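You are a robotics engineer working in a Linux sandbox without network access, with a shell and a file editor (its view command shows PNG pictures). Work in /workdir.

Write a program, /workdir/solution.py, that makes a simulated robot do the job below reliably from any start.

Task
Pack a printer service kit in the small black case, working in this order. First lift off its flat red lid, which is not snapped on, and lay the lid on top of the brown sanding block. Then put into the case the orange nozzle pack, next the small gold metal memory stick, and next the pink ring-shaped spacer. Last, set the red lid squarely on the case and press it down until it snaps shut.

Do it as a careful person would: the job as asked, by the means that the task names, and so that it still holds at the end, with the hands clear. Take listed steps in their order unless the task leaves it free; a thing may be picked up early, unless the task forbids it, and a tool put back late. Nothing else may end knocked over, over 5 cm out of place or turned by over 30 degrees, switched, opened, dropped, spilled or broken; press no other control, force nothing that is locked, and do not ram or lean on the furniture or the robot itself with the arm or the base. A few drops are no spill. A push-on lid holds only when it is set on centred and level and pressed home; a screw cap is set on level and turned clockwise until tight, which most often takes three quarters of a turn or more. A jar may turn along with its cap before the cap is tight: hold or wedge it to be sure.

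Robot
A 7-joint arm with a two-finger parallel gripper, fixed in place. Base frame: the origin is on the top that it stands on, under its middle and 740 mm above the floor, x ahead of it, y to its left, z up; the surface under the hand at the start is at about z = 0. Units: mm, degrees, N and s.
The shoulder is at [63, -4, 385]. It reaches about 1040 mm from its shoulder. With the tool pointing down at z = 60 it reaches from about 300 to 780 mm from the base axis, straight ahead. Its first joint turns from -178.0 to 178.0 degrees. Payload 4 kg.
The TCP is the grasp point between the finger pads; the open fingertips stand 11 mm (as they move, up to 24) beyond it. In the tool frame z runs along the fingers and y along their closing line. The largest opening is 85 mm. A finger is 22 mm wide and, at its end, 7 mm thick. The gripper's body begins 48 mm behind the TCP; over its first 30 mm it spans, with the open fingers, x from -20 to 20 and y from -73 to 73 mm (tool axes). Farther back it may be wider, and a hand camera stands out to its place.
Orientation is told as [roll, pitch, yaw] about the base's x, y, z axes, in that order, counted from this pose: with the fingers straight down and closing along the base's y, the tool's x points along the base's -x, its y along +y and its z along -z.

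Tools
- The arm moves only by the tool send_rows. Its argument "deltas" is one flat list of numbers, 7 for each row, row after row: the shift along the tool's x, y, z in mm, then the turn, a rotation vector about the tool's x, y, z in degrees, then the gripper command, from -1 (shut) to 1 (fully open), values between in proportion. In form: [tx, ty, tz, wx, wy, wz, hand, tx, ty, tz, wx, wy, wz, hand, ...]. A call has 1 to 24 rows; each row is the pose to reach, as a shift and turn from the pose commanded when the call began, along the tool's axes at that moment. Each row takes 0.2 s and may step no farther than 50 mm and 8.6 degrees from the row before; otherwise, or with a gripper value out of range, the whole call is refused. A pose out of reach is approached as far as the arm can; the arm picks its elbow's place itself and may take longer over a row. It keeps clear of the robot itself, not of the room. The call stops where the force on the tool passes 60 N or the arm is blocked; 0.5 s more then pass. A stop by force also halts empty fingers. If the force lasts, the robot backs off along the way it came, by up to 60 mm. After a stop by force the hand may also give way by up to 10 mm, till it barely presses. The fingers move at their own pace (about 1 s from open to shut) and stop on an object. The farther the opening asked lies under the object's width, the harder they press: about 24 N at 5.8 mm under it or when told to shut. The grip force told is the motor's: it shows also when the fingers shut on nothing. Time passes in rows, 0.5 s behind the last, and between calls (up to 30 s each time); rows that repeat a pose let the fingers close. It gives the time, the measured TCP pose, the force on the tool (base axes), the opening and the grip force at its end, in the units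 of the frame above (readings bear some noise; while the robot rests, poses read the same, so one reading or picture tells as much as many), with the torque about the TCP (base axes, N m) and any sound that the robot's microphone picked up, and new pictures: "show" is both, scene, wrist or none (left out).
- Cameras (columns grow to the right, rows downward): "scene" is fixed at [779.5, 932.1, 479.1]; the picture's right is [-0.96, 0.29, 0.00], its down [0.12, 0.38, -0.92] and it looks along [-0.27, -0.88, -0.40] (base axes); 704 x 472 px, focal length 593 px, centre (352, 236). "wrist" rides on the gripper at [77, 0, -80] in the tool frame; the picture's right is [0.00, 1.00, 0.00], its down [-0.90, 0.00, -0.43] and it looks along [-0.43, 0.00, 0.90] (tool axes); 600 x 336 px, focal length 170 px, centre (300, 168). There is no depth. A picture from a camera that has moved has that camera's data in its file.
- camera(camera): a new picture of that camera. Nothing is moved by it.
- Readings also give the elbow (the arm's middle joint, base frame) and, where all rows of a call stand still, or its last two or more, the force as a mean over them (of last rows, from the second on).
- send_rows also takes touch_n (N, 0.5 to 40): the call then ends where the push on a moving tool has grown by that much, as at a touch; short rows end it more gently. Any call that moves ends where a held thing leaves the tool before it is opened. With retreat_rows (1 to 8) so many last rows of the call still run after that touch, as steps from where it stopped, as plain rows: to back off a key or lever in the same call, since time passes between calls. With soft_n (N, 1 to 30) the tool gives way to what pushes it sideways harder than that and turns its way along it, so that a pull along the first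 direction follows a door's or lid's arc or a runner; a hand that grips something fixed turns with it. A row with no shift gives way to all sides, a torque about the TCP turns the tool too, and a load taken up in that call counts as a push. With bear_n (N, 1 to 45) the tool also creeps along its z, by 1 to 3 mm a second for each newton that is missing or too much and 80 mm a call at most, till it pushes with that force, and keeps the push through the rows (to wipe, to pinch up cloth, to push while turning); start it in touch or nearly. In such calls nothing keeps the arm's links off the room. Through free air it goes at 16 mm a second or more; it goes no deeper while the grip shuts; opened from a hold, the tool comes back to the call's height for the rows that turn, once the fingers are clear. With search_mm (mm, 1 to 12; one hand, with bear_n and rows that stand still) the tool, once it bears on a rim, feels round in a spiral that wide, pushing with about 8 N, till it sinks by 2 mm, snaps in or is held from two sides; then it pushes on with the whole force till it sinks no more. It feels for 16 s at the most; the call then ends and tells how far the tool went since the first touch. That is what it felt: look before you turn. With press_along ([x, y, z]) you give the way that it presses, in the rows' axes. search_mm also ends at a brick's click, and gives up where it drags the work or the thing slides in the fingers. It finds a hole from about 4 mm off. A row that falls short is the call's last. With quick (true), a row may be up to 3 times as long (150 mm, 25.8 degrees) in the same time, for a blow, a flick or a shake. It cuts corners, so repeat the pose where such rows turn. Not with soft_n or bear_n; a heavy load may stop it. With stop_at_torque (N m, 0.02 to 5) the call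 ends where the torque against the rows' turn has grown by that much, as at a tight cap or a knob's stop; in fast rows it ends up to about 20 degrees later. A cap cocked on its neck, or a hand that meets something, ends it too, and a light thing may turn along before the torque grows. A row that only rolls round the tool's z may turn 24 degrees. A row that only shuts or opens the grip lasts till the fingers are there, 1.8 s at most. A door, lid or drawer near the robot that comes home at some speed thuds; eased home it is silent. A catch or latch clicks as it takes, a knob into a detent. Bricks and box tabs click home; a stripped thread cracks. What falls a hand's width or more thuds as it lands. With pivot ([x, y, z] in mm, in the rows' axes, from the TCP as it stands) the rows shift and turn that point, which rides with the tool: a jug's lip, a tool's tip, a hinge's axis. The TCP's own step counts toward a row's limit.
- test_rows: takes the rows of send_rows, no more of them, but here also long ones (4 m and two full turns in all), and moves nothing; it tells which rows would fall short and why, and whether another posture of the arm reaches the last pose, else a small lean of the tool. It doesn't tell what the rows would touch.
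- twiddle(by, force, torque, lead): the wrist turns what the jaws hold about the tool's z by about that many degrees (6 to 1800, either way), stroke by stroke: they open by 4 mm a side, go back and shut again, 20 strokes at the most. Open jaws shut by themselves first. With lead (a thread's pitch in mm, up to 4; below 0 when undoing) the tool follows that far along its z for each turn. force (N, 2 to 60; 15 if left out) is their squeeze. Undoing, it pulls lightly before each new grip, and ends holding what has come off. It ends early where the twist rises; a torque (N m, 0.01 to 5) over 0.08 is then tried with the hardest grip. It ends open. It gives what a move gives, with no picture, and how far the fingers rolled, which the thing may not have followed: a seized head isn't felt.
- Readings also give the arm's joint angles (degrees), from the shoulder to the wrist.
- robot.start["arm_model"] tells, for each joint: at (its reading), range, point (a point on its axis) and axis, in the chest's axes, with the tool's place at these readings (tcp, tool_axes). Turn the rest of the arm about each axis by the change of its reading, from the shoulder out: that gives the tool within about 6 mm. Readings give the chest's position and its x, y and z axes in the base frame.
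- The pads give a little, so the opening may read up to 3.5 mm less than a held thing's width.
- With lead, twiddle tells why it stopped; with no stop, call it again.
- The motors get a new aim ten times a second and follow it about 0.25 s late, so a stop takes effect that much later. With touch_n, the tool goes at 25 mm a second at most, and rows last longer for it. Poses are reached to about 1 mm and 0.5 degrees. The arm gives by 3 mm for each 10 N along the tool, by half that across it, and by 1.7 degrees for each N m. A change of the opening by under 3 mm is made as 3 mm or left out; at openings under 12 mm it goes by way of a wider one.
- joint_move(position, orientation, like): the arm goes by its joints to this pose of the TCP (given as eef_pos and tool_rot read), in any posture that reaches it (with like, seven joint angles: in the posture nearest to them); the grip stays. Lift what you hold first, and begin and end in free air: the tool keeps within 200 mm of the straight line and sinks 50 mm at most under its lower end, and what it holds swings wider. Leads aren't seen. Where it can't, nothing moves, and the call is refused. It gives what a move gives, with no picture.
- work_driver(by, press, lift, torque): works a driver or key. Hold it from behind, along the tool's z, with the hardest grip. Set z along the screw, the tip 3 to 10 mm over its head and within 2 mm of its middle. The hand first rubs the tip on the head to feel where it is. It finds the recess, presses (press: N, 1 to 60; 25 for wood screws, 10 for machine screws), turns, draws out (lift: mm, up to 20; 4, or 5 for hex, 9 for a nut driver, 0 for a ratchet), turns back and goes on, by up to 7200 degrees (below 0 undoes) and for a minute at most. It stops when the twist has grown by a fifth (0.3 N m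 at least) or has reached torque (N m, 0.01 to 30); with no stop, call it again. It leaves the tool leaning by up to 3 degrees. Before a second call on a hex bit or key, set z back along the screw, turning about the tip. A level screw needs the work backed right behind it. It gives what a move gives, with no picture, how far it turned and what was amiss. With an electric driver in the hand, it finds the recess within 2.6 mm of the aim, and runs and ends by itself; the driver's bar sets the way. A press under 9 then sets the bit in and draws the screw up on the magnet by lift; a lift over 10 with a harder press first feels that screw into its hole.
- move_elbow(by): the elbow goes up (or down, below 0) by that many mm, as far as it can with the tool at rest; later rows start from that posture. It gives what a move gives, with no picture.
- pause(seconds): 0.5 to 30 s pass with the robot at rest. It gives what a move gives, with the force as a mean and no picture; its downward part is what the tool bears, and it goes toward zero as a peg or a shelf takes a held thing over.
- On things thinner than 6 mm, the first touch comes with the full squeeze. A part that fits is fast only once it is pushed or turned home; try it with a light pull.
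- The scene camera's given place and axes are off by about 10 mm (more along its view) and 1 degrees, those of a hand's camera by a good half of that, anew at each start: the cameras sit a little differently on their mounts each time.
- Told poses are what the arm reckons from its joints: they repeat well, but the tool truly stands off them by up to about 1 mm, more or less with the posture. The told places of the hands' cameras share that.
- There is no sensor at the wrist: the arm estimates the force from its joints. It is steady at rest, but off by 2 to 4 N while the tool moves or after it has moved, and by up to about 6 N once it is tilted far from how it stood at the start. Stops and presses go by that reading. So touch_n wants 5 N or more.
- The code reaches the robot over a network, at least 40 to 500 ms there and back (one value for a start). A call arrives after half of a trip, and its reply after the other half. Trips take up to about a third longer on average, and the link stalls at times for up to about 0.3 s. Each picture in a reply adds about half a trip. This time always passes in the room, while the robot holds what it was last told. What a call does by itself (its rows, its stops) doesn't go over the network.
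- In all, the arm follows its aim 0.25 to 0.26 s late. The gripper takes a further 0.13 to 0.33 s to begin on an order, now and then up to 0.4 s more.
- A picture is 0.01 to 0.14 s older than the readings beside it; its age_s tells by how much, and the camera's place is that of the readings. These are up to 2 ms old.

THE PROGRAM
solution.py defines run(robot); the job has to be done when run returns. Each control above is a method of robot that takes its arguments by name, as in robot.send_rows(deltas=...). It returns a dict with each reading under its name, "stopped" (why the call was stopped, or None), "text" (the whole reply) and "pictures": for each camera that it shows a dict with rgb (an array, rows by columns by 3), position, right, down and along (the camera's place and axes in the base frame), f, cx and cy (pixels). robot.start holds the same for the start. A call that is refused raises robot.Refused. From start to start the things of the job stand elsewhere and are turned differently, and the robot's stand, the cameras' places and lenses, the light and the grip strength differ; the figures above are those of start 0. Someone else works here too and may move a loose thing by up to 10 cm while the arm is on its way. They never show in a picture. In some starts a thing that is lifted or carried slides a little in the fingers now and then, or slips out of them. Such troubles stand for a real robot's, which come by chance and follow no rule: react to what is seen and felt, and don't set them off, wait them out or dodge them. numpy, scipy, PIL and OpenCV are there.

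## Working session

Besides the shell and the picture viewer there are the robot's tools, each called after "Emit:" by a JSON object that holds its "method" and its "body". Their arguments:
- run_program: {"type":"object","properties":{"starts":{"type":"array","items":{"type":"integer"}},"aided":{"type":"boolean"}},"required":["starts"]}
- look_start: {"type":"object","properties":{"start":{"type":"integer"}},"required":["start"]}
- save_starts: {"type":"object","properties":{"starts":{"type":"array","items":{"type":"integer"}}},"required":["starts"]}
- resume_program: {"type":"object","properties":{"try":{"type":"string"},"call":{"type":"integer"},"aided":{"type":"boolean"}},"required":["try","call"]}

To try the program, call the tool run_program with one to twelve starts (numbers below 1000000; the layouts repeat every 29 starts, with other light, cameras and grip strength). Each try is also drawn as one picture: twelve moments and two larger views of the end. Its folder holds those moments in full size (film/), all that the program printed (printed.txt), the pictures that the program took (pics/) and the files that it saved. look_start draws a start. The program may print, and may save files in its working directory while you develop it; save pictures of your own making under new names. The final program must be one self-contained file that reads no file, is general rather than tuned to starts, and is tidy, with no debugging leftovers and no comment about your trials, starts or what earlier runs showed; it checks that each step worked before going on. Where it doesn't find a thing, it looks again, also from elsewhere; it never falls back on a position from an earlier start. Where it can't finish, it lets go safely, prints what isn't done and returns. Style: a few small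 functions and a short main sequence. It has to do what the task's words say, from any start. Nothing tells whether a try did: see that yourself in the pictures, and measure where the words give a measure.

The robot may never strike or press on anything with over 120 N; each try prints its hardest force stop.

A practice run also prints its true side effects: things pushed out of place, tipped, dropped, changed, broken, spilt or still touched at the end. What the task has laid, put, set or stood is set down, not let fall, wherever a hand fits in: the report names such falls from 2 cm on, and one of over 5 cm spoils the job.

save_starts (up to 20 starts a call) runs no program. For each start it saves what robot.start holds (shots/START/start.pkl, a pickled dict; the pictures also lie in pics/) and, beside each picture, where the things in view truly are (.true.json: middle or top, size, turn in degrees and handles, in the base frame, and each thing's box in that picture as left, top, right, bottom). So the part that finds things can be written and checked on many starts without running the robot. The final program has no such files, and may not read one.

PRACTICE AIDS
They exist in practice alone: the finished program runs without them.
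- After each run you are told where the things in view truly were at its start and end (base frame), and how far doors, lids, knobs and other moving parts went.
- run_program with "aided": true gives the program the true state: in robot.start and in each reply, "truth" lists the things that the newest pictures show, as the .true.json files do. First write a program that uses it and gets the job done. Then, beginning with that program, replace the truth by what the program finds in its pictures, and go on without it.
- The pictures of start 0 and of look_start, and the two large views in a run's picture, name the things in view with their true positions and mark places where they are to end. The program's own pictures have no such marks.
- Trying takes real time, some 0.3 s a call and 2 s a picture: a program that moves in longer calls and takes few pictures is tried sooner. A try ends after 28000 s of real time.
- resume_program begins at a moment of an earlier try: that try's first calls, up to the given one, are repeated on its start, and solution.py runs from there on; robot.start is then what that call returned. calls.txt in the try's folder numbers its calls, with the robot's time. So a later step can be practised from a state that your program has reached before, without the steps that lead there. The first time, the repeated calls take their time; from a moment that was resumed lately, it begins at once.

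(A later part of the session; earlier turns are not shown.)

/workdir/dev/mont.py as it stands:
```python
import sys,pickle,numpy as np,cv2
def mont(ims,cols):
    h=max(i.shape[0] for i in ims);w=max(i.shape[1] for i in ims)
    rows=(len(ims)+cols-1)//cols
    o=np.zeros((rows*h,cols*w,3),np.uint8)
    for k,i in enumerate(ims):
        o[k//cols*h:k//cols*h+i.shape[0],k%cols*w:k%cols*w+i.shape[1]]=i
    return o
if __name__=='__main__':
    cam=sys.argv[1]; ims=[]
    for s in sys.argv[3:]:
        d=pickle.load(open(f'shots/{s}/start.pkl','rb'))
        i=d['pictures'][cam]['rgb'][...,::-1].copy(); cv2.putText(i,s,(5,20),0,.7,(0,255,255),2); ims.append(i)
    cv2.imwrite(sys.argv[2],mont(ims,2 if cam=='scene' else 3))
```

View /workdir/dev/m1.png

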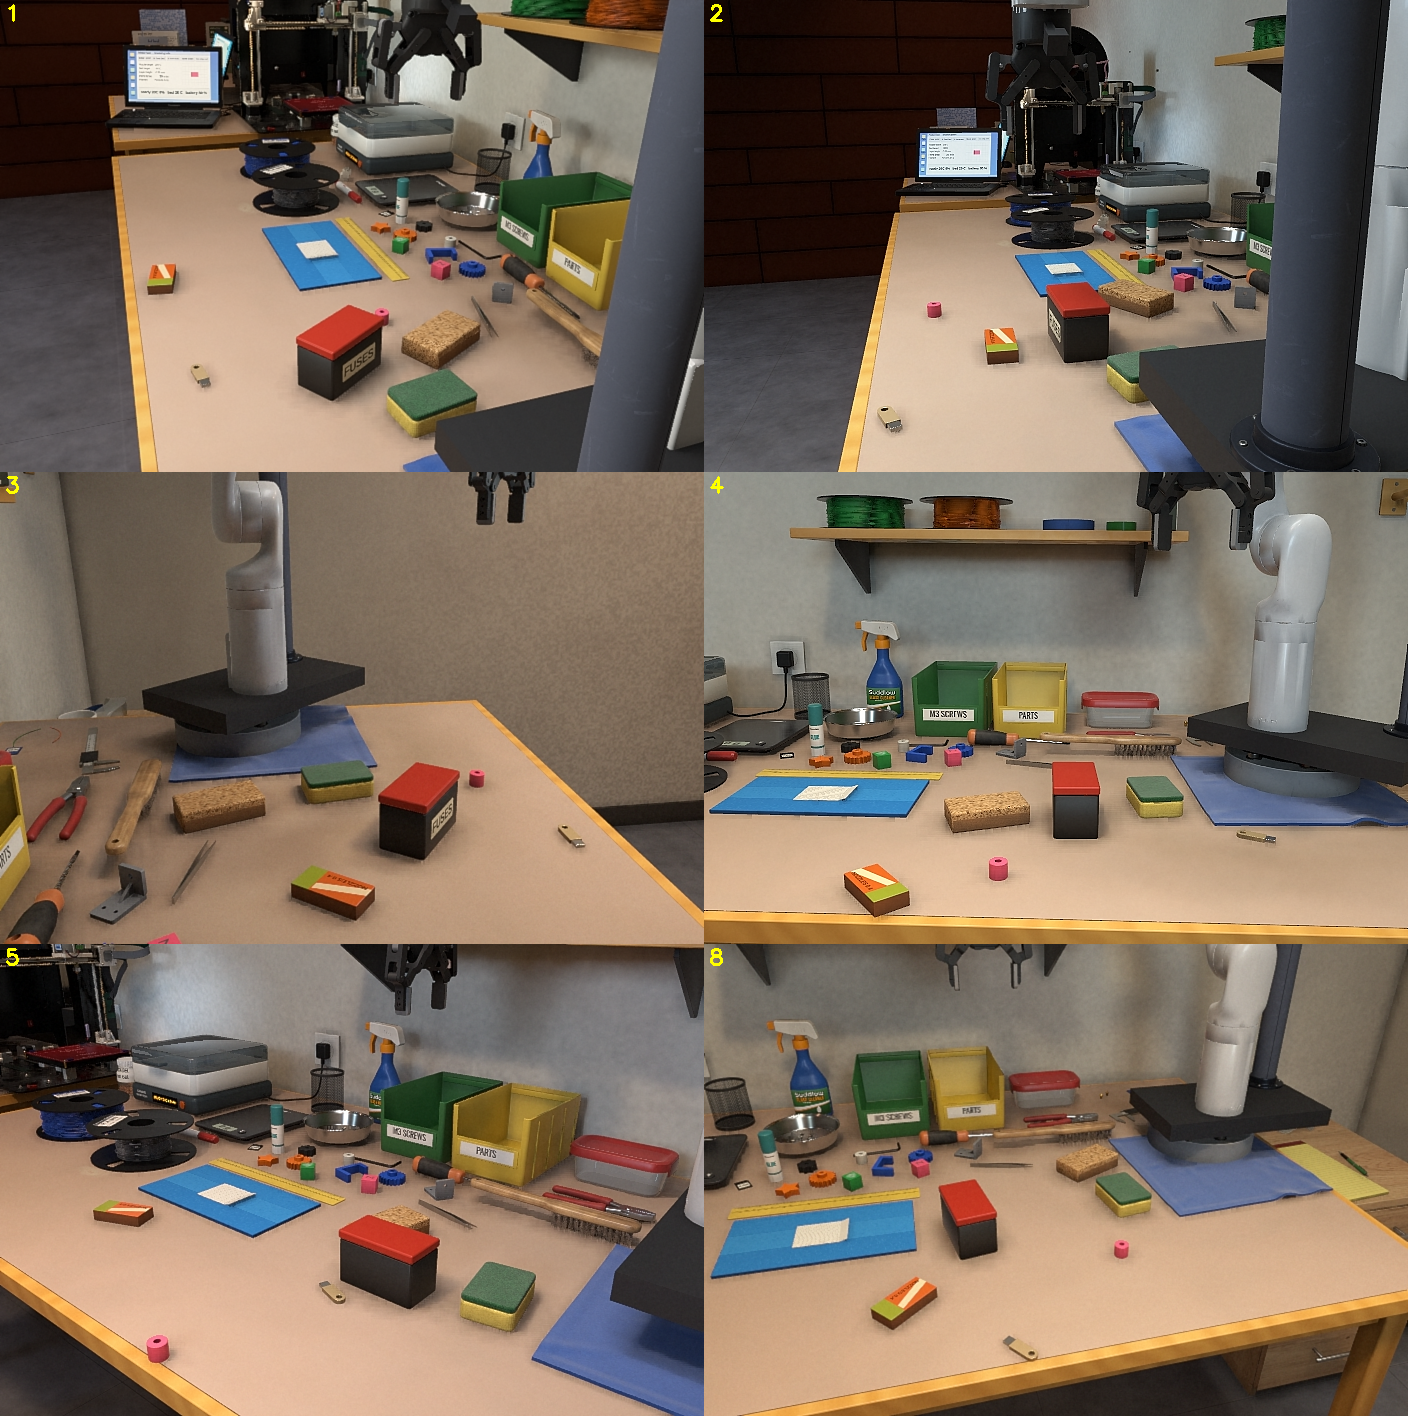

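View /workdir/dev/m2.png

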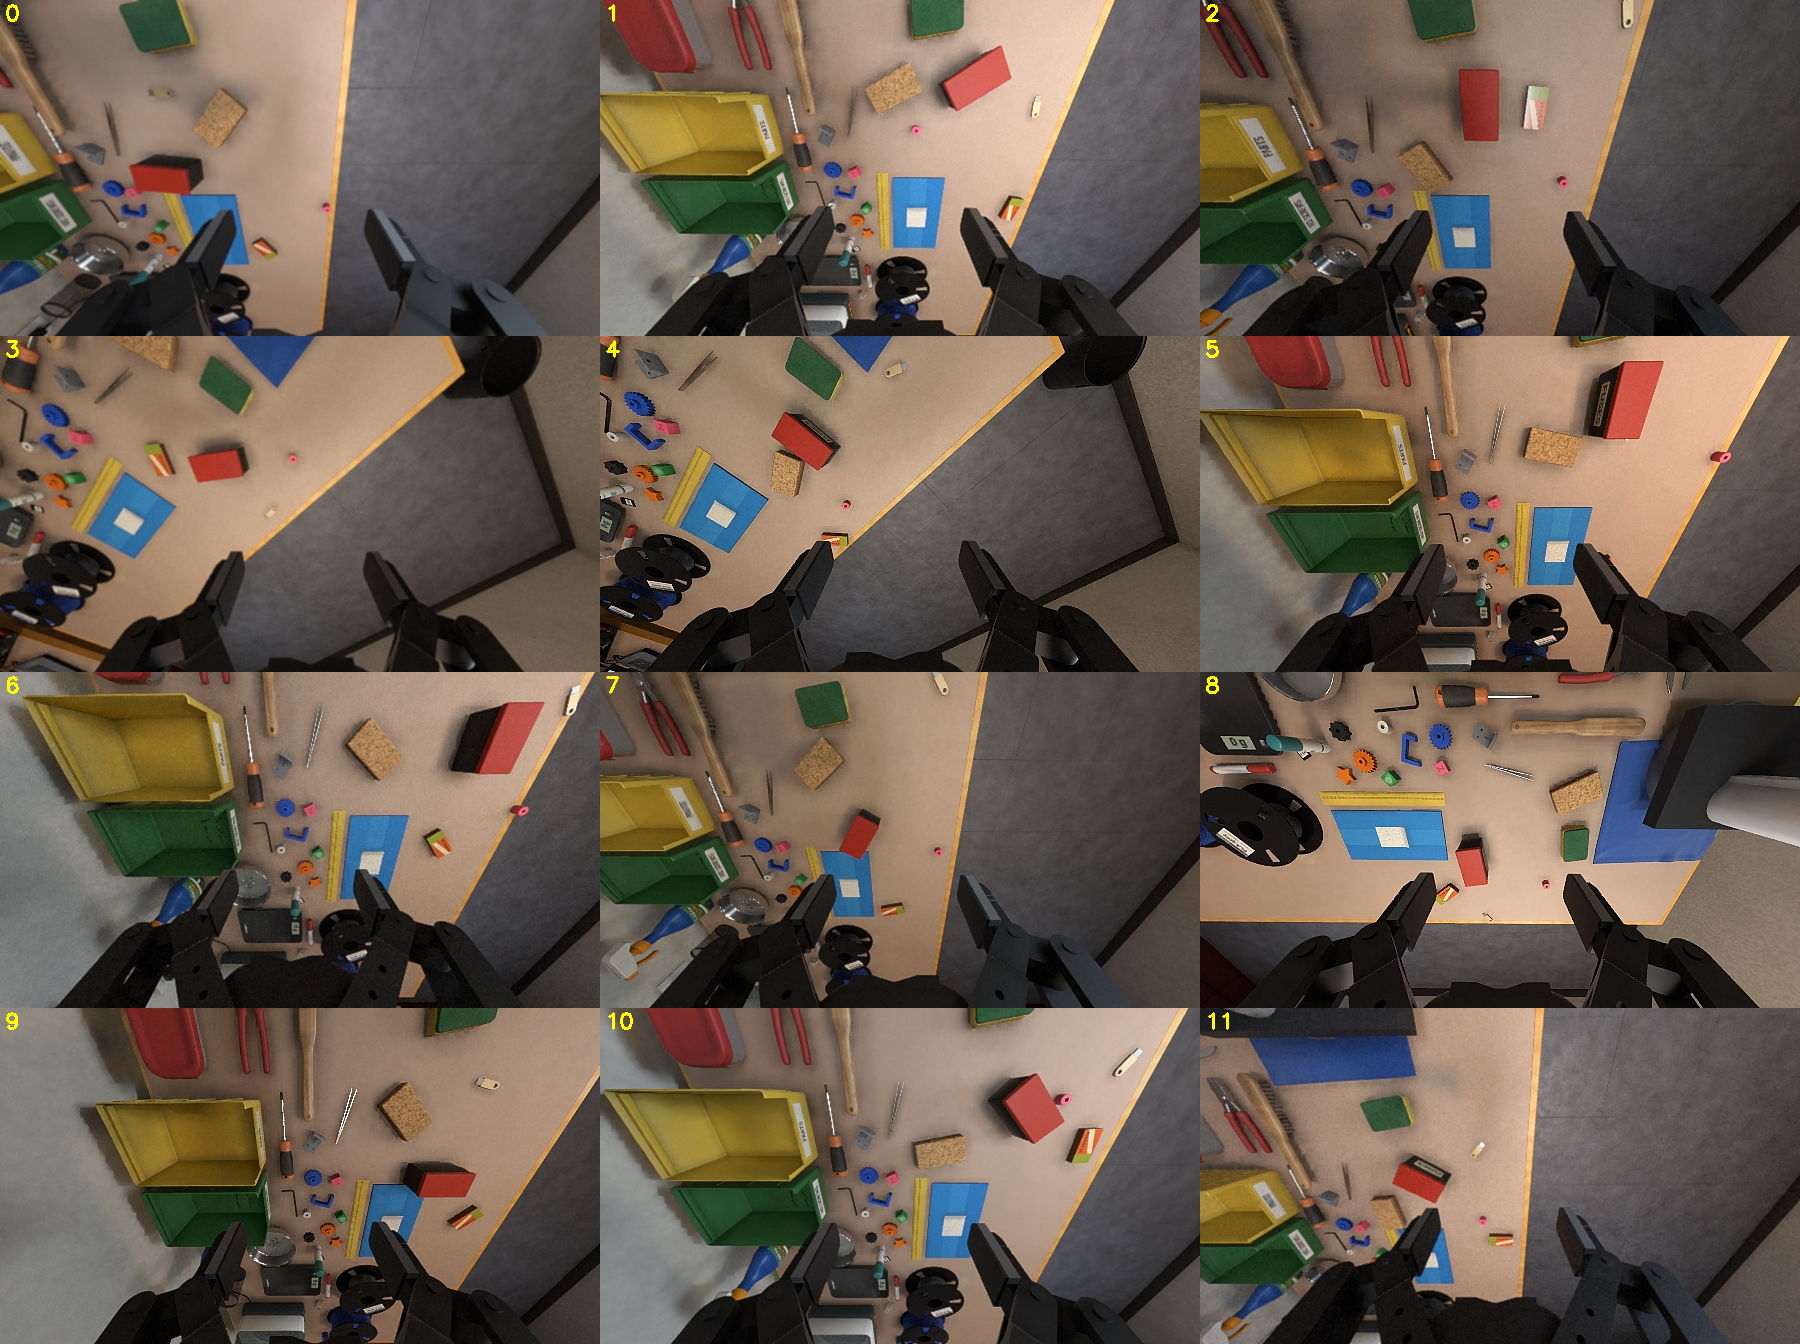

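```bash
cd /workdir && cat > dev/lib0.py <<'E'
import pickle, numpy as np, cv2
from scipy.spatial.transform import Rotation as Rot
DOWN = np.diag([-1., 1., -1.])
def rz(a): return Rot.from_euler('z', a, degrees=True).as_matrix()
def down(yaw, pitch=0, roll=0): return rz(yaw) @ Rot.from_euler('xy', [roll, pitch], degrees=True).as_matrix() @ DOWN
class Arm:
    def __init__(s, robot):
        s.robot = robot; s.hand = 1.0; s.log = []; s.take(robot.start); s.truth = {}
        s.note(robot.start)
    def note(s, r):
        for t in r.get('truth', []) or []:
            s.truth[t['name']] = t
    def take(s, r):
        s.last = r; s.p = np.array(r['eef_pos'], float)
        s.R = Rot.from_euler('xyz', r['tool_rot'], degrees=True).as_matrix() @ DOWN
        return r
    def say(s, tag):
        r = s.last
        print(tag, r['time'], r['eef_pos'], r['tool_rot'], 'F', r['ft_force'], 'w', r['grip_width'], r['grasp_force'], r['stopped'], [k for k in r['text'].split('\n') if 'sound' in k or 'heard' in k])
    def go(s, p, R=None, width=None, step=40, turn=7, **kw):
        if width is not None: s.hand = float(np.clip(width / 42.5 - 1, -1, 1))
        R = s.R if R is None else R
        while True:
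            d = s.R.T @ (np.array(p, float) - s.p)
            w = Rot.from_matrix(s.R.T @ R).as_rotvec(degrees=True)
            n = max(1, int(np.ceil(max(np.linalg.norm(d) / step, np.linalg.norm(w) / turn))))
            rows = [[*(d * k / n), *(w * k / n), s.hand] for k in range(1, min(n, 24) + 1)]
            r = s.take(s.robot.send_rows(deltas=[float(v) for row in rows for v in row], **kw))
            if n <= 24 or r['stopped']: return r
    def grip(s, width):
        s.hand = float(np.clip(width / 42.5 - 1, -1, 1))
        return s.take(s.robot.send_rows(deltas=[0, 0, 0, 0, 0, 0, s.hand] * 2))
    def look(s, tag, cam='wrist'):
        r = s.robot.camera(camera=cam); s.note(r)
        s.log.append(dict(tag=tag, cam=cam, pic=r['pictures'][cam], p=s.p.copy(), R=s.R.copy(), truth=r.get('truth'), width=s.last['grip_width']))
        return r
    def save(s): pickle.dump(s.log, open('log.pkl', 'wb'))
E
cat > dev/e1.py <<'E'
def run(robot):
    a = Arm(robot)
    print(robot.start['truth'][:1])
    T = a.truth
    lid = T['fuse case lid']; c = np.array(lid['centre']); y = lid['yaw']
    for k, (dz, dy, pit) in enumerate([(100, 0, 0), (60, 0, 0), (60, 90, 0), (60, 180 - 20, 0), (60, -90, 0)]):
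        a.go(c + [0, 0, dz], down(y + dy, pit)); a.say('view')
        r = a.look('lid')
        if k == 0: print({k: v for k, v in r.items() if k not in ('pictures', 'truth')}); print(a.last['text'])
    a.go(c + [0, 0, 60], down(y)); a.go(c + [0, 0, 9], step=15); a.say('at lid')
    a.grip(0); a.say('grip'); a.look('lidgrip'); a.look('lidgrip', 'scene')
    a.go(c + [0, 0, 100], step=20); a.say('lift'); a.look('lidheld')
    cam = np.array(robot.start['pictures']['scene']['position'])
    a.go([520, 480, 250], down(70, -50)); a.say('show'); a.look('show', 'scene')
    b = T['sanding block']; bc = np.array(b['centre'])
    a.go(bc + [0, 0, 100], down(b['yaw'])); a.look('overblock')
    a.go(bc + [0, 0, 40]); a.go(bc + [0, 0, 20], touch_n=5, step=2); a.say('touch'); print(a.last['text'])
    a.grip(85); a.go(bc + [0, 0, 100]); a.look('onblock')
    cs = T['fuse case']; cc = np.array(cs['centre'])
    a.go(cc + [0, 0, 100], down(y)); a.look('case')
    a.go(cc + [0, 0, 60], down(y - 90)); a.look('case')
    for w in (85, 80, 60, 30, 0):
        a.grip(w); a.go(cc + [0, 0, 55]); a.go(cc + [0, 0, -25], touch_n=5, step=4); a.say(f'probe long {w}')
        if w in (80, 30): a.look('probe', 'scene'); a.look('probe')
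        a.go(cc + [0, 0, 70])
    a.go(cc + [0, 0, 70], down(y))
    for w in (44, 40, 36, 30, 22, 16):
        a.grip(w); a.go(cc + [0, 0, 55]); a.go(cc + [0, 0, -25], touch_n=5, step=4); a.say(f'probe across {w}')
        a.go(cc + [0, 0, 70])
    a.grip(85)
    for n in ('metal memory stick', 'pink printed spacer', 'nozzle pack'):
        t = T[n]; p = np.array(t['centre']); az = np.degrees(np.arctan2(p[1], p[0]))
        a.go([*a.p[:2], 160]); 
        R = down(az + 90 if n[0] == 'm' else az + 180, 0 if n[0] == 'm' else 25)
        a.go([*(p[:2] - R[:2, 2] * 80), 160], R); a.look(n)
        a.go(p - R[:, 2] * 70, R); a.say(n); a.look(n)
    a.save()
E
cat dev/lib0.py dev/e1.py > solution.py
```

```text
(no output)
```

Emit:
{"method": "run_program", "body": {"starts": [0], "aided": true}}

```text
start 0: the program did not end by itself; ended at 36911 s after 40560 calls; force stops 0; side effects: none; picture: runs/003_start0/film.png
truly, at the start (base frame, mm): fuse case lid middle [525.0, 41.0, 67.0], turned 84.0 degrees; sanding block middle [407.0, 170.0, 15.0], turned 138.0 degrees; nozzle pack middle [810.0, 228.0, 9.0], turned 35.0 degrees; fuse case middle [525.0, 40.0, 30.0], turned 84.0 degrees; metal memory stick middle [355.0, 53.0, 3.0], turned -91.0 degrees; pink printed spacer middle [647.0, 414.0, 10.0], turned -1.0 degrees; sponge middle [250.0, 100.0, 16.0]
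truly, at the end (base frame, mm): fuse case lid middle [525.0, 41.0, 67.0], turned 84.0 degrees; sanding block middle [407.0, 170.0, 15.0], turned 138.0 degrees; nozzle pack middle [810.0, 228.0, 9.0], turned 35.0 degrees; fuse case middle [525.0, 40.0, 30.0], turned 84.0 degrees; metal memory stick middle [355.0, 53.0, 3.0], turned -91.0 degrees; pink printed spacer middle [647.0, 414.0, 10.0], turned -1.0 degrees; steel tweezers middle [434.0, -80.0, 4.0], turned 166.0 degrees; pink printed cube middle [588.0, -88.0, 13.0], turned 116.0 degrees; tweezer leaf middle [437.0, -86.0, 4.0], turned to -0.0 degrees (shut 0.0, open 4.0); grey printed bracket middle [490.0, -152.0, 18.0], turned -32.0 degrees; stuck first layer middle [750.0, 90.0, 9.0], turned 180.0 degrees; spare build plate middle [750.0, 90.0, 3.0], turned 180.0 degrees; green printed cube middle [710.0, -65.0, 13.0], turned -143.0 degrees; blue printed gear middle [585.0, -150.0, 10.0], turned 79.0 degrees; sponge middle [250.0, 100.0, 16.0]; blue printed hook middle [651.0, -123.0, 8.0], turned -106.0 degrees
truly, parts that move: tweezer leaf turns from 0 (shut) to 4 (open) degrees: -0 at the start, -0 to -0 on the way, -0 at the end
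[{'name': 'fuse case lid', 'centre': [525.0, 41.0, 67.0], 'size': [112.0, 62.0, 12.0], 'yaw': 84.0, 'tilt': 0, 'foot_top_z': [61.0, 73.0]}]
view 3.9 [509.5, 87.6, 190.6] [0.0, -0.2, 70.8] F [-0.1, -1.8, 2.1] w 85.0 0.0 None []
{'stopped': None, 'text': 'taken', 'taken': ''}
time: 3.9
eef_pos: [509.5, 87.6, 190.6]
tool_rot: [0.0, -0.2, 70.8]
ft_force: [-0.1, -1.8, 2.1]
torque: [0.43, -0.06, 0.09]
grip_width: 85.0
grasp_force: 0.0
joint angles: [-23.4, 95.7, -117.1, 100.3, 91.1, 117.4, 175.6]
elbow: [439.0, -180.3, 349.0]
out of reach, approached as far as the arm can: row 12 (row 12: joint 6, 7 at its end (1 is at the shoulder); short by 28.0 mm and 7.0 degrees)
joints allow a turn about the tool's z of: [350.0, 0.0]
chest position: [-0.1, -0.0, 384.7]
chest axes: [[1.0, 0.0, 0.0], [0.0, 1.0, 0.0], [0.0, 0.0, 1.0]]
view 5.1 [508.9, 86.2, 189.4] [0.0, -0.1, 70.9] F [-0.1, -1.2, 1.5] w 85.0 0.0 None []
view 6.3 [508.8, 86.3, 189.4] [0.0, -0.1, 70.9] F [0.0, -1.3, 1.6] w 85.0 0.1 None []
```

```bash
cd /workdir; ls runs/ runs/003_start0 | head -20; du -sh runs; head -c 600 runs/003_start0/calls.txt; python3 - <<'E'
import pickle,numpy as np
for s in range(0,40,3):
    d=pickle.load(open(f'shots/{s}/start.pkl','rb'))
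    p=d['eef_pos']; print(s,round(np.degrees(np.arctan2(p[1],p[0]))),d['joint angles'],d['elbow'],d['chest position'],d['chest axes'][0])
E
```

```text
runs/:
003_start0

runs/003_start0:
calls.txt
film
film.png
pics
printed.txt
solution.py
6.2M	runs
1 3.9 s send_rows
2 4.1 s camera
3 5.1 s send_rows
4 5.3 s camera
5 6.3 s send_rows
6 6.5 s camera
7 7.5 s send_rows
8 8.4 s send_rows
9 9.3 s send_rows
10 10.2 s send_rows
11 11.1 s send_rows
12 12.0 s send_rows
13 12.9 s send_rows
14 13.9 s send_rows
15 14.8 s send_rows
16 15.7 s send_rows
17 16.6 s send_rows
18 17.7 s send_rows
19 18.6 s send_rows
20 19.5 s send_rows
21 20.4 s send_rows
22 21.3 s send_rows
23 22.2 s send_rows
24 23.1 s send_rows
25 24.0 s send_rows
26 24.9 s send_rows
27 25.9 s send_rows
28 26.8 s send_rows
29 27.6 s send_rows
30 28.6 s send_rows
31 29.5 s send_rows
32 30.40 39 [36.0, 30.6, -11.0, 83.4, 6.0, 66.7, 132.0] [236.1, 121.0, 748.0] [-0.1, -0.0, 384.7] [1.0, -0.0004, 0.0]
3 11 [-35.0, 27.3, -70.9, 95.5, 26.5, 76.4, 139.6] [208.0, -114.9, 762.2] [0.0, 0.1, 384.7] [1.0, 0.0, 0.0]
6 -2 [-35.7, 43.1, -64.9, 81.0, 39.0, 79.9, 150.5] [284.9, -173.1, 696.2] [0.1, -0.0, 384.6] [1.0, -0.0004, 0.0]
9 -15 [21.0, 26.4, 56.5, 97.7, -23.6, 68.7, -138.4] [242.0, 61.1, 758.8] [0.3, 0.1, 384.7] [1.0, -0.0004, 0.0]
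12 -11 [18.7, 34.1, 50.7, 87.3, -27.2, 71.6, -144.1] [290.1, 69.1, 731.0] [-0.0, 0.0, 384.7] [1.0, 0.0, 0.0]
15 62 [65.4, 19.3, -4.5, 100.9, 1.8, 59.9, 109.3] [123.0, 124.0, 782.0] [-0.0, -0.1, 385.0] [1.0, -0.0004, 0.0]
18 24 [3.5, 27.1, -36.8, 81.7, 16.3, 76.5, 138.9] [249.1, 5.0, 761.1] [0.2, -0.1, 384.9] [1.0, -0.0004, 0.0]
21 40 [39.8, 16.1, -7.0, 105.9, 2.1, 58.2, 132.3] [152.0, 70.0, 789.1] [0.0, -0.1, 384.9] [1.0, -0.0004, 0.0]
24 62 [64.1, 21.5, -6.7, 94.5, 2.7, 64.1, 108.4] [132.1, 136.0, 776.8] [0.1, -0.2, 384.8] [1.0, -0.0004, 0.0]
27 9 [-21.5, 37.8, -55.9, 82.6, 31.5, 76.1, 143.8] [292.9, -101.1, 721.1] [-0.0, 0.0, 384.7] [1.0, -0.0004, 0.0]
30 41 [39.1, 29.6, -9.5, 80.9, 4.9, 69.9, 130.9] [224.1, 126.1, 750.8] [-0.1, -0.1, 384.6] [1.0, -0.0004, 0.0]
33 14 [-22.7, 27.8, -55.3, 101.8, 25.2, 63.9, 139.0] [232.9, -81.1, 759.9] [0.1, -0.0, 384.7] [1.0, 0.0, 0.0]
36 -15 [12.2, 35.8, 47.0, 90.6, -28.0, 65.9, -138.8] [306.1, 45.1, 722.9] [-0.0, -0.2, 384.8] [1.0, -0.0004, 0.0]
39 32 [26.0, 28.5, -15.1, 79.8, 7.4, 72.7, 138.3] [241.0, 81.8, 756.0] [0.1, 0.0, 385.0] [1.0, -0.0004, 0.0]
```

```bash
cd /workdir && rm -rf runs/003_start0/calls.txt && cat > dev/lib0.py <<'E'
import pickle, numpy as np, cv2
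from scipy.spatial.transform import Rotation as Rot
DOWN = np.diag([-1., 1., -1.])
def wrap(a, period=360): return (a + period / 2) % period - period / 2
def azim(p): return np.degrees(np.arctan2(p[1], p[0]))
def rz(a): return Rot.from_euler('z', a, degrees=True).as_matrix()
def down(yaw, pitch=0, roll=0): return rz(yaw) @ Rot.from_euler('xy', [roll, pitch], degrees=True).as_matrix() @ DOWN
def outward(yaw, p): return azim(p) + 180 + wrap(yaw - azim(p), 180)
def split(R):
    ax = np.cross([0, 0, -1.], R[:, 2]); s = np.linalg.norm(ax)
    tilt = ax / s * np.arctan2(s, -R[2, 2]) if s > 1e-9 else np.zeros(3)
    M = Rot.from_rotvec(-tilt).as_matrix() @ R @ DOWN
    return tilt, azim(M[:, 0])
class Arm:
    def __init__(s, robot, budget=200):
        s.robot = robot; s.hand = 1.0; s.log = []; s.budget = budget; s.truth = {}; s.take(robot.start)
    def note(s, r):
        for t in r.get('truth', []) or []:
            s.truth[t['name']] = t
    def take(s, r):
        s.budget -= 1
        if s.budget < 0: s.save(); raise RuntimeError('budget')
        s.last = r; s.p = np.array(r['eef_pos'], float); s.note(r)
        s.R = Rot.from_euler('xyz', r['tool_rot'], degrees=True).as_matrix() @ DOWN
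        return r
    def say(s, tag):
        r = s.last
        std = ('time', 'eef_pos', 'tool_rot', 'ft_force', 'torque', 'grip_w', 'grasp_f', 'joint', 'elbow', 'chest')
        print(tag, r['time'], r['eef_pos'], r['tool_rot'], 'F', r['ft_force'], 'w', r['grip_width'], r['grasp_force'], r['stopped'], [k for k in r['text'].split('\n') if not k.startswith(std)])
    def home(s, p, R):
        rel = wrap(split(R)[1] - azim(p) - 180)
        e = Rot.from_matrix(R @ DOWN).as_euler('xyz', degrees=True)
        return s.take(s.robot.joint_move(position=[float(v) for v in p], orientation=[float(v) for v in e], like=[float(azim(p)), 30, 0, 85, 0, 65, float(rel)]))
    def go(s, p, R=None, width=None, step=40, turn=7, **kw):
        if width is not None: s.hand = float(np.clip(width / 42.5 - 1, -1, 1))
        R = s.R if R is None else R; p = np.array(p, float); p0 = s.p.copy()
        t0, y0 = split(s.R); t1, y1 = split(R)
        dy = wrap(y1 - azim(p) - 180) - wrap(y0 - azim(p0) - 180) + wrap(azim(p) - azim(p0))
        n = max(1, int(np.ceil(max(np.linalg.norm(p - p0) / step, (abs(dy) + np.degrees(np.linalg.norm(t1 - t0))) / turn))))
        path = [(p0 + (p - p0) * u, Rot.from_rotvec(t0 + (t1 - t0) * u).as_matrix() @ down(y0 + dy * u)) for u in np.arange(1, n + 1) / n]
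        for k in range(0, n, 22):
            rows = [[*(s.R.T @ (q - s.p)), *Rot.from_matrix(s.R.T @ Q).as_rotvec(degrees=True), s.hand] for q, Q in path[k:k + 22]]
            r = s.take(s.robot.send_rows(deltas=[float(v) for row in rows for v in row], **kw))
            if r['stopped'] or 'out of reach' in r['text']: break
        return r
    def grip(s, width):
        s.hand = float(np.clip(width / 42.5 - 1, -1, 1))
        return s.take(s.robot.send_rows(deltas=[0, 0, 0, 0, 0, 0, s.hand] * 2))
    def look(s, tag, cam='wrist'):
        r = s.take(s.robot.send_rows(deltas=[0, 0, 0, 0, 0, 0, s.hand], show=cam))
        s.log.append(dict(tag=tag, cam=cam, pic=r['pictures'][cam], p=s.p.copy(), R=s.R.copy(), truth=r.get('truth'), width=s.last['grip_width']))
        return r
    def save(s): pickle.dump(s.log, open('log.pkl', 'wb'))
E
cat > dev/e1.py <<'E'
def run(robot):
    a = Arm(robot, 160)
    try: body(a)
    finally: a.save()
def body(a):
    T = a.truth
    lid = T['fuse case lid']; c = np.array(lid['centre']); y = outward(lid['yaw'], c)
    a.home([*c[:2], 280], down(azim(c) + 180)); print(a.last['text'])
    r = a.robot.camera(camera='wrist'); print(r.keys())
    for k, (dz, yy) in enumerate([(100, y), (60, y), (60, y - 90), (60, y - 180)]):
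        a.go(c + [0, 0, dz], down(yy)); a.say('view')
        r = a.look('lid'); a.say('look')
    print(a.last['joint angles'])
    a.go(c + [0, 0, 60], down(y)); a.go(c + [0, 0, 9], step=15); a.say('at lid')
    a.grip(0); a.say('grip'); a.look('lidgrip'); a.look('lidgrip', 'scene')
    a.go(c + [0, 0, 100], step=20); a.say('lift'); a.look('lidheld')
    a.go([560, 520, 300], down(250, 60)); a.say('show'); a.look('show', 'scene')
    b = T['sanding block']; bc = np.array(b['centre'])
    a.go(bc + [0, 0, 120], down(outward(b['yaw'], bc))); a.look('overblock')
    a.go(bc + [0, 0, 45]); a.go(bc + [0, 0, 20], touch_n=5, step=2); a.say('touch'); print(a.last['text'])
    a.grip(85); a.go(bc + [0, 0, 120]); a.look('onblock')
    cs = T['fuse case']; cc = np.array(cs['centre'])
    a.go(cc + [0, 0, 100], down(y)); a.look('case')
    a.go(cc + [0, 0, 70], down(y - 90)); a.look('case')
    for w in (85, 80, 60, 30):
        a.grip(w); a.go(cc + [0, 0, 50]); a.go(cc + [0, 0, -25], touch_n=5, step=4); a.say(f'probe long {w}')
        if w in (80, 30): a.look('probe', 'scene'); a.look('probe')
        a.go(cc + [0, 0, 70])
    a.go(cc + [0, 0, 70], down(y))
    for w in (44, 40, 30, 22, 16):
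        a.grip(w); a.go(cc + [0, 0, 60]); a.go(cc + [0, 0, -25], touch_n=5, step=4); a.say(f'probe across {w}')
        a.go(cc + [0, 0, 70])
    a.grip(85)
    for n in ('metal memory stick', 'pink printed spacer', 'nozzle pack'):
        t = T[n]; p = np.array(t['centre']); az = azim(p)
        a.go([*a.p[:2], 160]); 
        R = down(az + 180, 0 if n[0] == 'm' else 25)
        a.go([*(p[:2] - R[:2, 2] * 80), 160], R); a.look(n)
        a.go(p - R[:, 2] * 70, R); a.say(n); a.look(n); print(a.last['joint angles'])
E
cat dev/lib0.py dev/e1.py > solution.py; python3 -c "
import sys; sys.path.insert(0,'dev')
from lib0 import *
print(down(180,25).round(2)); print(split(down(200,25)))"
```

```text
[[ 0.91 -0.    0.42]
 [-0.   -1.   -0.  ]
 [ 0.42  0.   -0.91]]
(array([ 0.14923444, -0.41001825,  0.        ]), np.float64(-160.0))
```

Emit:
{"method": "run_program", "body": {"starts": [0], "aided": true}}

```text
start 0: the program ran to its end; ended at 153 s after 89 calls; force stops 0; side effects: none; picture: runs/004_start0/film.png
truly, at the start (base frame, mm): fuse case lid middle [525.0, 41.0, 67.0], turned 84.0 degrees; sanding block middle [407.0, 170.0, 15.0], turned 138.0 degrees; nozzle pack middle [810.0, 228.0, 9.0], turned 35.0 degrees; fuse case middle [525.0, 40.0, 30.0], turned 84.0 degrees; metal memory stick middle [355.0, 53.0, 3.0], turned -91.0 degrees; pink printed spacer middle [647.0, 414.0, 10.0], turned -1.0 degrees; sponge middle [250.0, 100.0, 16.0]
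truly, at the end (base frame, mm): fuse case lid middle [406.0, 171.0, 36.0], turned -42.0 degrees; sanding block middle [407.0, 170.0, 15.0], turned 138.0 degrees; nozzle pack middle [810.0, 228.0, 9.0], turned 35.0 degrees; fuse case middle [526.0, 41.0, 30.0], turned 84.0 degrees; metal memory stick middle [355.0, 53.0, 3.0], turned -91.0 degrees; pink printed spacer middle [647.0, 414.0, 10.0], turned -1.0 degrees; stuck first layer middle [750.0, 90.0, 9.0], turned 180.0 degrees; spare build plate middle [750.0, 90.0, 3.0], turned 180.0 degrees; ruler middle [750.0, -15.0, 2.0], turned 180.0 degrees; green printed cube middle [710.0, -65.0, 13.0], turned -143.0 degrees; orange printed star middle [818.0, -69.0, 6.0], turned 153.0 degrees; grey filament spool middle [1040.0, 50.0, 33.0], turned -60.0 degrees; orange printed gear middle [765.0, -100.0, 10.0], turned 180.0 degrees; glue stick middle [850.0, -130.0, 49.0], turned 180.0 degrees; pink printed cube middle [588.0, -88.0, 13.0], turned 116.0 degrees; black memory card middle [905.0, -120.0, 1.0], turned -155.0 degrees
truly, parts that move: tweezer leaf turns from 0 (shut) to 4 (open) degrees: -0 at the start, -0 to -0 on the way, -0 at the end
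much as was asked; the commanded pose now lies on the row's line, as far along as the tool got"]
probe across 44 103.0 [525.0, 39.9, 81.6] [-0.1, 0.1, -96.2] F [1.2, -0.1, 3.2] w 44.4 0.9 stopped in row 5: the force on the tool changed by as much as was asked; the commanded pose now lies on the row's line, as far along as the tool got ["stopped in row 5: the force on the tool changed by as much as was asked; the commanded pose now lies on the row's line, as far along as the tool got"]
probe across 40 108.2 [526.1, 39.4, 81.4] [0.0, 0.1, -96.2] F [-0.7, -2.4, 3.2] w 40.2 0.6 stopped in row 5: the force on the tool changed by as much as was asked; the commanded pose now lies on the row's line, as far along as the tool got ["stopped in row 5: the force on the tool changed by as much as was asked; the commanded pose now lies on the row's line, as far along as the tool got"]
probe across 30 113.2 [525.1, 39.9, 77.3] [0.0, 0.1, -96.2] F [0.1, -1.1, 2.7] w 30.4 0.1 stopped in row 5: the force on the tool changed by as much as was asked; the commanded pose now lies on the row's line, as far along as the tool got ["stopped in row 5: the force on the tool changed by as much as was asked; the commanded pose now lies on the row's line, as far along as the tool got"]
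probe across 22 119.7 [525.3, 40.6, 45.3] [0.0, 0.1, -96.2] F [-0.3, -1.1, 1.8] w 22.4 0.1 stopped in row 13: the force on the tool changed by as much as was asked; the commanded pose now lies on the row's line, as far along as the tool got ["stopped in row 13: the force on the tool changed by as much as was asked; the commanded pose now lies on the row's line, as far along as the tool got"]
probe across 16 126.8 [525.3, 40.7, 43.9] [-0.1, 0.1, -96.1] F [-1.6, -1.3, 2.4] w 16.4 0.0 stopped in row 14: the force on the tool changed by as much as was asked; the commanded pose now lies on the row's line, as far along as the tool got ["stopped in row 14: the force on the tool changed by as much as was asked; the commanded pose now lies on the row's line, as far along as the tool got"]
metal memory stick 136.6 [354.9, 53.3, 72.7] [0.0, -0.1, -171.6] F [-0.8, -2.3, 1.8] w 85.0 0.3 None []
[10.2, 42.2, 0.3, 134.7, -3.9, 3.2, 2.3]
pink printed spacer 144.3 [623.4, 398.4, 73.4] [-0.1, 25.0, -147.4] F [-0.9, -2.1, 0.3] w 85.0 0.1 None []
[36.4, 59.3, 1.2, 82.0, 1.1, 13.8, -4.3]
nozzle pack 151.6 [781.5, 220.0, 74.0] [-0.1, 24.7, -164.6] F [-0.5, -3.1, 0.7] w 85.0 0.1 None []
[17.9, 65.9, 1.6, 64.1, -1.5, 25.2, -0.9]
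```

```bash
cd /workdir && cut -c1-190 runs/004_start0/printed.txt | head -60; ls runs/004_start0 runs/004_start0/pics | head -12; python3 - <<'E'
import pickle,sys,cv2
sys.path.insert(0,'dev')
from mont import mont
L=pickle.load(open('runs/004_start0/log.pkl','rb'))
ims=[]
for e in L:
    if e['cam']=='wrist':
        i=e['pic']['rgb'][...,::-1].copy(); cv2.putText(i,e['tag'],(5,20),0,.6,(0,255,255),1); ims.append(i)
cv2.imwrite('dev/m1.png',mont(ims[:6]+ims[7:13]+ims[13::2],3))
ims=[e['pic']['rgb'][...,::-1] for e in L if e['cam']=='scene']
cv2.imwrite('dev/m2.png',mont([cv2.resize(ims[0][100:300,230:450],None,fx=3,fy=3,interpolation=cv2.INTER_CUBIC),ims[1],cv2.resize(ims[2][100:300,230:450],None,fx=3,fy=3,interpolation=cv2.INTER_CUBIC),cv2.resize(ims[3][100:300,230:450],None,fx=3,fy=3,interpolation=cv2.INTER_CUBIC)],2))
E
```

```text
time: 7.6
eef_pos: [525.0, 41.0, 280.1]
tool_rot: [0.0, -0.2, -175.5]
ft_force: [-0.5, -0.3, 0.5]
torque: [0.03, 0.15, 0.19]
grip_width: 85.0
grasp_force: 0.0
joint angles: [1.6, 28.6, -4.9, 93.1, 2.7, 58.5, -2.9]
elbow: [261.0, -0.3, 754.0]
chest position: [-0.1, -0.0, 384.7]
chest axes: [[1.0, 0.0, 0.0], [0.0, 1.0, 0.0], [0.0, 0.0, 1.0]]
dict_keys(['stopped', 'text', 'taken', 'truth', 'pictures'])
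view 11.0 [525.9, 41.2, 166.5] [0.1, 0.0, -96.1] F [-0.2, -0.1, 3.1] w 85.0 0.0 None []
look 11.9 [525.9, 41.2, 166.7] [0.1, 0.0, -96.2] F [-0.3, -0.1, 3.1] w 85.0 0.1 None ['mean force: [-0.33, -0.17, 3.02]']
view 12.9 [524.9, 40.7, 126.8] [0.0, -0.1, -95.7] F [-0.9, -0.5, 1.8] w 85.0 0.0 None []
look 13.8 [524.7, 40.8, 127.3] [0.1, 0.0, -95.7] F [-0.9, -0.3, 1.4] w 85.0 0.1 None ['mean force: [-0.89, -0.34, 1.45]']
view 17.2 [525.4, 40.9, 126.9] [0.1, -0.2, 173.8] F [0.5, -0.6, 1.2] w 85.0 0.2 None []
look 18.1 [525.2, 40.9, 126.7] [0.1, -0.2, 174.0] F [0.6, -0.8, 1.3] w 85.0 0.1 None ['mean force: [0.59, -0.8, 1.34]']
view 21.7 [524.4, 41.0, 126.7] [-0.3, -0.2, 83.9] F [-0.7, -0.9, 2.8] w 85.0 0.1 None []
look 22.6 [524.8, 41.2, 127.6] [-0.4, -0.2, 83.9] F [-0.5, -0.6, 2.0] w 85.0 0.1 None ['mean force: [-0.44, -0.63, 1.94]']
[22.2, 44.6, 26.8, 103.3, -30.4, 39.0, -74.2]
at lid 30.8 [525.0, 41.2, 75.6] [-0.1, 0.1, -96.2] F [1.4, 0.5, 2.1] w 85.0 0.1 None []
grip 32.9 [525.5, 41.5, 75.9] [0.0, 0.1, -96.2] F [1.3, 0.7, 2.6] w 61.9 23.9 None ['mean force: [1.4, 0.71, 2.54]']
lift 36.7 [525.0, 40.9, 167.1] [0.0, 0.1, -96.2] F [0.2, -1.5, 0.3] w 61.9 23.1 None []
show 41.1 [559.2, 520.5, 300.8] [-0.1, 60.1, -109.9] F [1.0, -2.2, -0.6] w 61.9 23.5 None []
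touch 53.3 [406.8, 170.2, 48.1] [0.3, 0.0, 138.0] F [0.3, -2.0, 3.3] w 61.9 23.4 stopped in row 9: the force on the tool changed by as much as was asked; the commanded pose now lies on the r
time: 53.3
eef_pos: [406.8, 170.2, 48.1]
tool_rot: [0.3, 0.0, 138.0]
ft_force: [0.3, -2.0, 3.3]
torque: [0.3, 0.11, 0.11]
grip_width: 61.9
grasp_force: 23.4
joint angles: [34.2, 48.8, 11.4, 118.5, -32.6, 15.9, -36.9]
elbow: [326.1, 174.0, 661.1]
joints allow a turn about the tool's z of: [170.0, -310.0]
chest position: [-0.1, -0.0, 384.7]
chest axes: [[1.0, 0.0, 0.0], [0.0, 1.0, 0.0], [0.0, 0.0, 1.0]]
stopped in row 9: the force on the tool changed by as much as was asked; the commanded pose now lies on the row's line, as far along as the tool got
probe long 85 71.3 [525.3, 40.0, 64.8] [0.0, -0.1, 174.2] F [-1.3, -1.4, 3.0] w 85.0 0.3 stopped in row 6: the force on the tool changed by as much as was asked; the commanded pose now lies 
probe long 80 76.4 [524.0, 40.7, 66.5] [-0.1, -0.1, 174.2] F [0.3, -1.7, 3.2] w 80.5 0.4 stopped in row 5: the force on the tool changed by as much as was asked; the commanded pose now lies 
probe long 60 85.0 [525.6, 40.1, 36.9] [0.0, 0.0, 174.2] F [-1.0, -1.7, 2.3] w 60.5 0.0 stopped in row 13: the force on the tool changed by as much as was asked; the commanded pose now lies 
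probe long 30 92.5 [525.6, 40.6, 27.4] [0.0, 0.0, 174.2] F [-0.1, -1.6, 2.4] w 30.4 0.1 stopped in row 15: the force on the tool changed by as much as was asked; the commanded pose now lies 
probe across 44 103.0 [525.0, 39.9, 81.6] [-0.1, 0.1, -96.2] F [1.2, -0.1, 3.2] w 44.4 0.9 stopped in row 5: the force on the tool changed by as much as was asked; the commanded pose now lie
probe across 40 108.2 [526.1, 39.4, 81.4] [0.0, 0.1, -96.2] F [-0.7, -2.4, 3.2] w 40.2 0.6 stopped in row 5: the force on the tool changed by as much as was asked; the commanded pose now lie
probe across 30 113.2 [525.1, 39.9, 77.3] [0.0, 0.1, -96.2] F [0.1, -1.1, 2.7] w 30.4 0.1 stopped in row 5: the force on the tool changed by as much as was asked; the commanded pose now lies
probe across 22 119.7 [525.3, 40.6, 45.3] [0.0, 0.1, -96.2] F [-0.3, -1.1, 1.8] w 22.4 0.1 stopped in row 13: the force on the tool changed by as much as was asked; the commanded pose now li
probe across 16 126.8 [525.3, 40.7, 43.9] [-0.1, 0.1, -96.1] F [-1.6, -1.3, 2.4] w 16.4 0.0 stopped in row 14: the force on the tool changed by as much as was asked; the commanded pose now l
metal memory stick 136.6 [354.9, 53.3, 72.7] [0.0, -0.1, -171.6] F [-0.8, -2.3, 1.8] w 85.0 0.3 None []
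[10.2, 42.2, 0.3, 134.7, -3.9, 3.2, 2.3]
pink printed spacer 144.3 [623.4, 398.4, 73.4] [-0.1, 25.0, -147.4] F [-0.9, -2.1, 0.3] w 85.0 0.1 None []
[36.4, 59.3, 1.2, 82.0, 1.1, 13.8, -4.3]
nozzle pack 151.6 [781.5, 220.0, 74.0] [-0.1, 24.7, -164.6] F [-0.5, -3.1, 0.7] w 85.0 0.1 None []
[17.9, 65.9, 1.6, 64.1, -1.5, 25.2, -0.9]
runs/004_start0:
calls.txt
film
film.png
log.pkl
pics
printed.txt
solution.py

runs/004_start0/pics:
000_scene.json
000_scene.png
```

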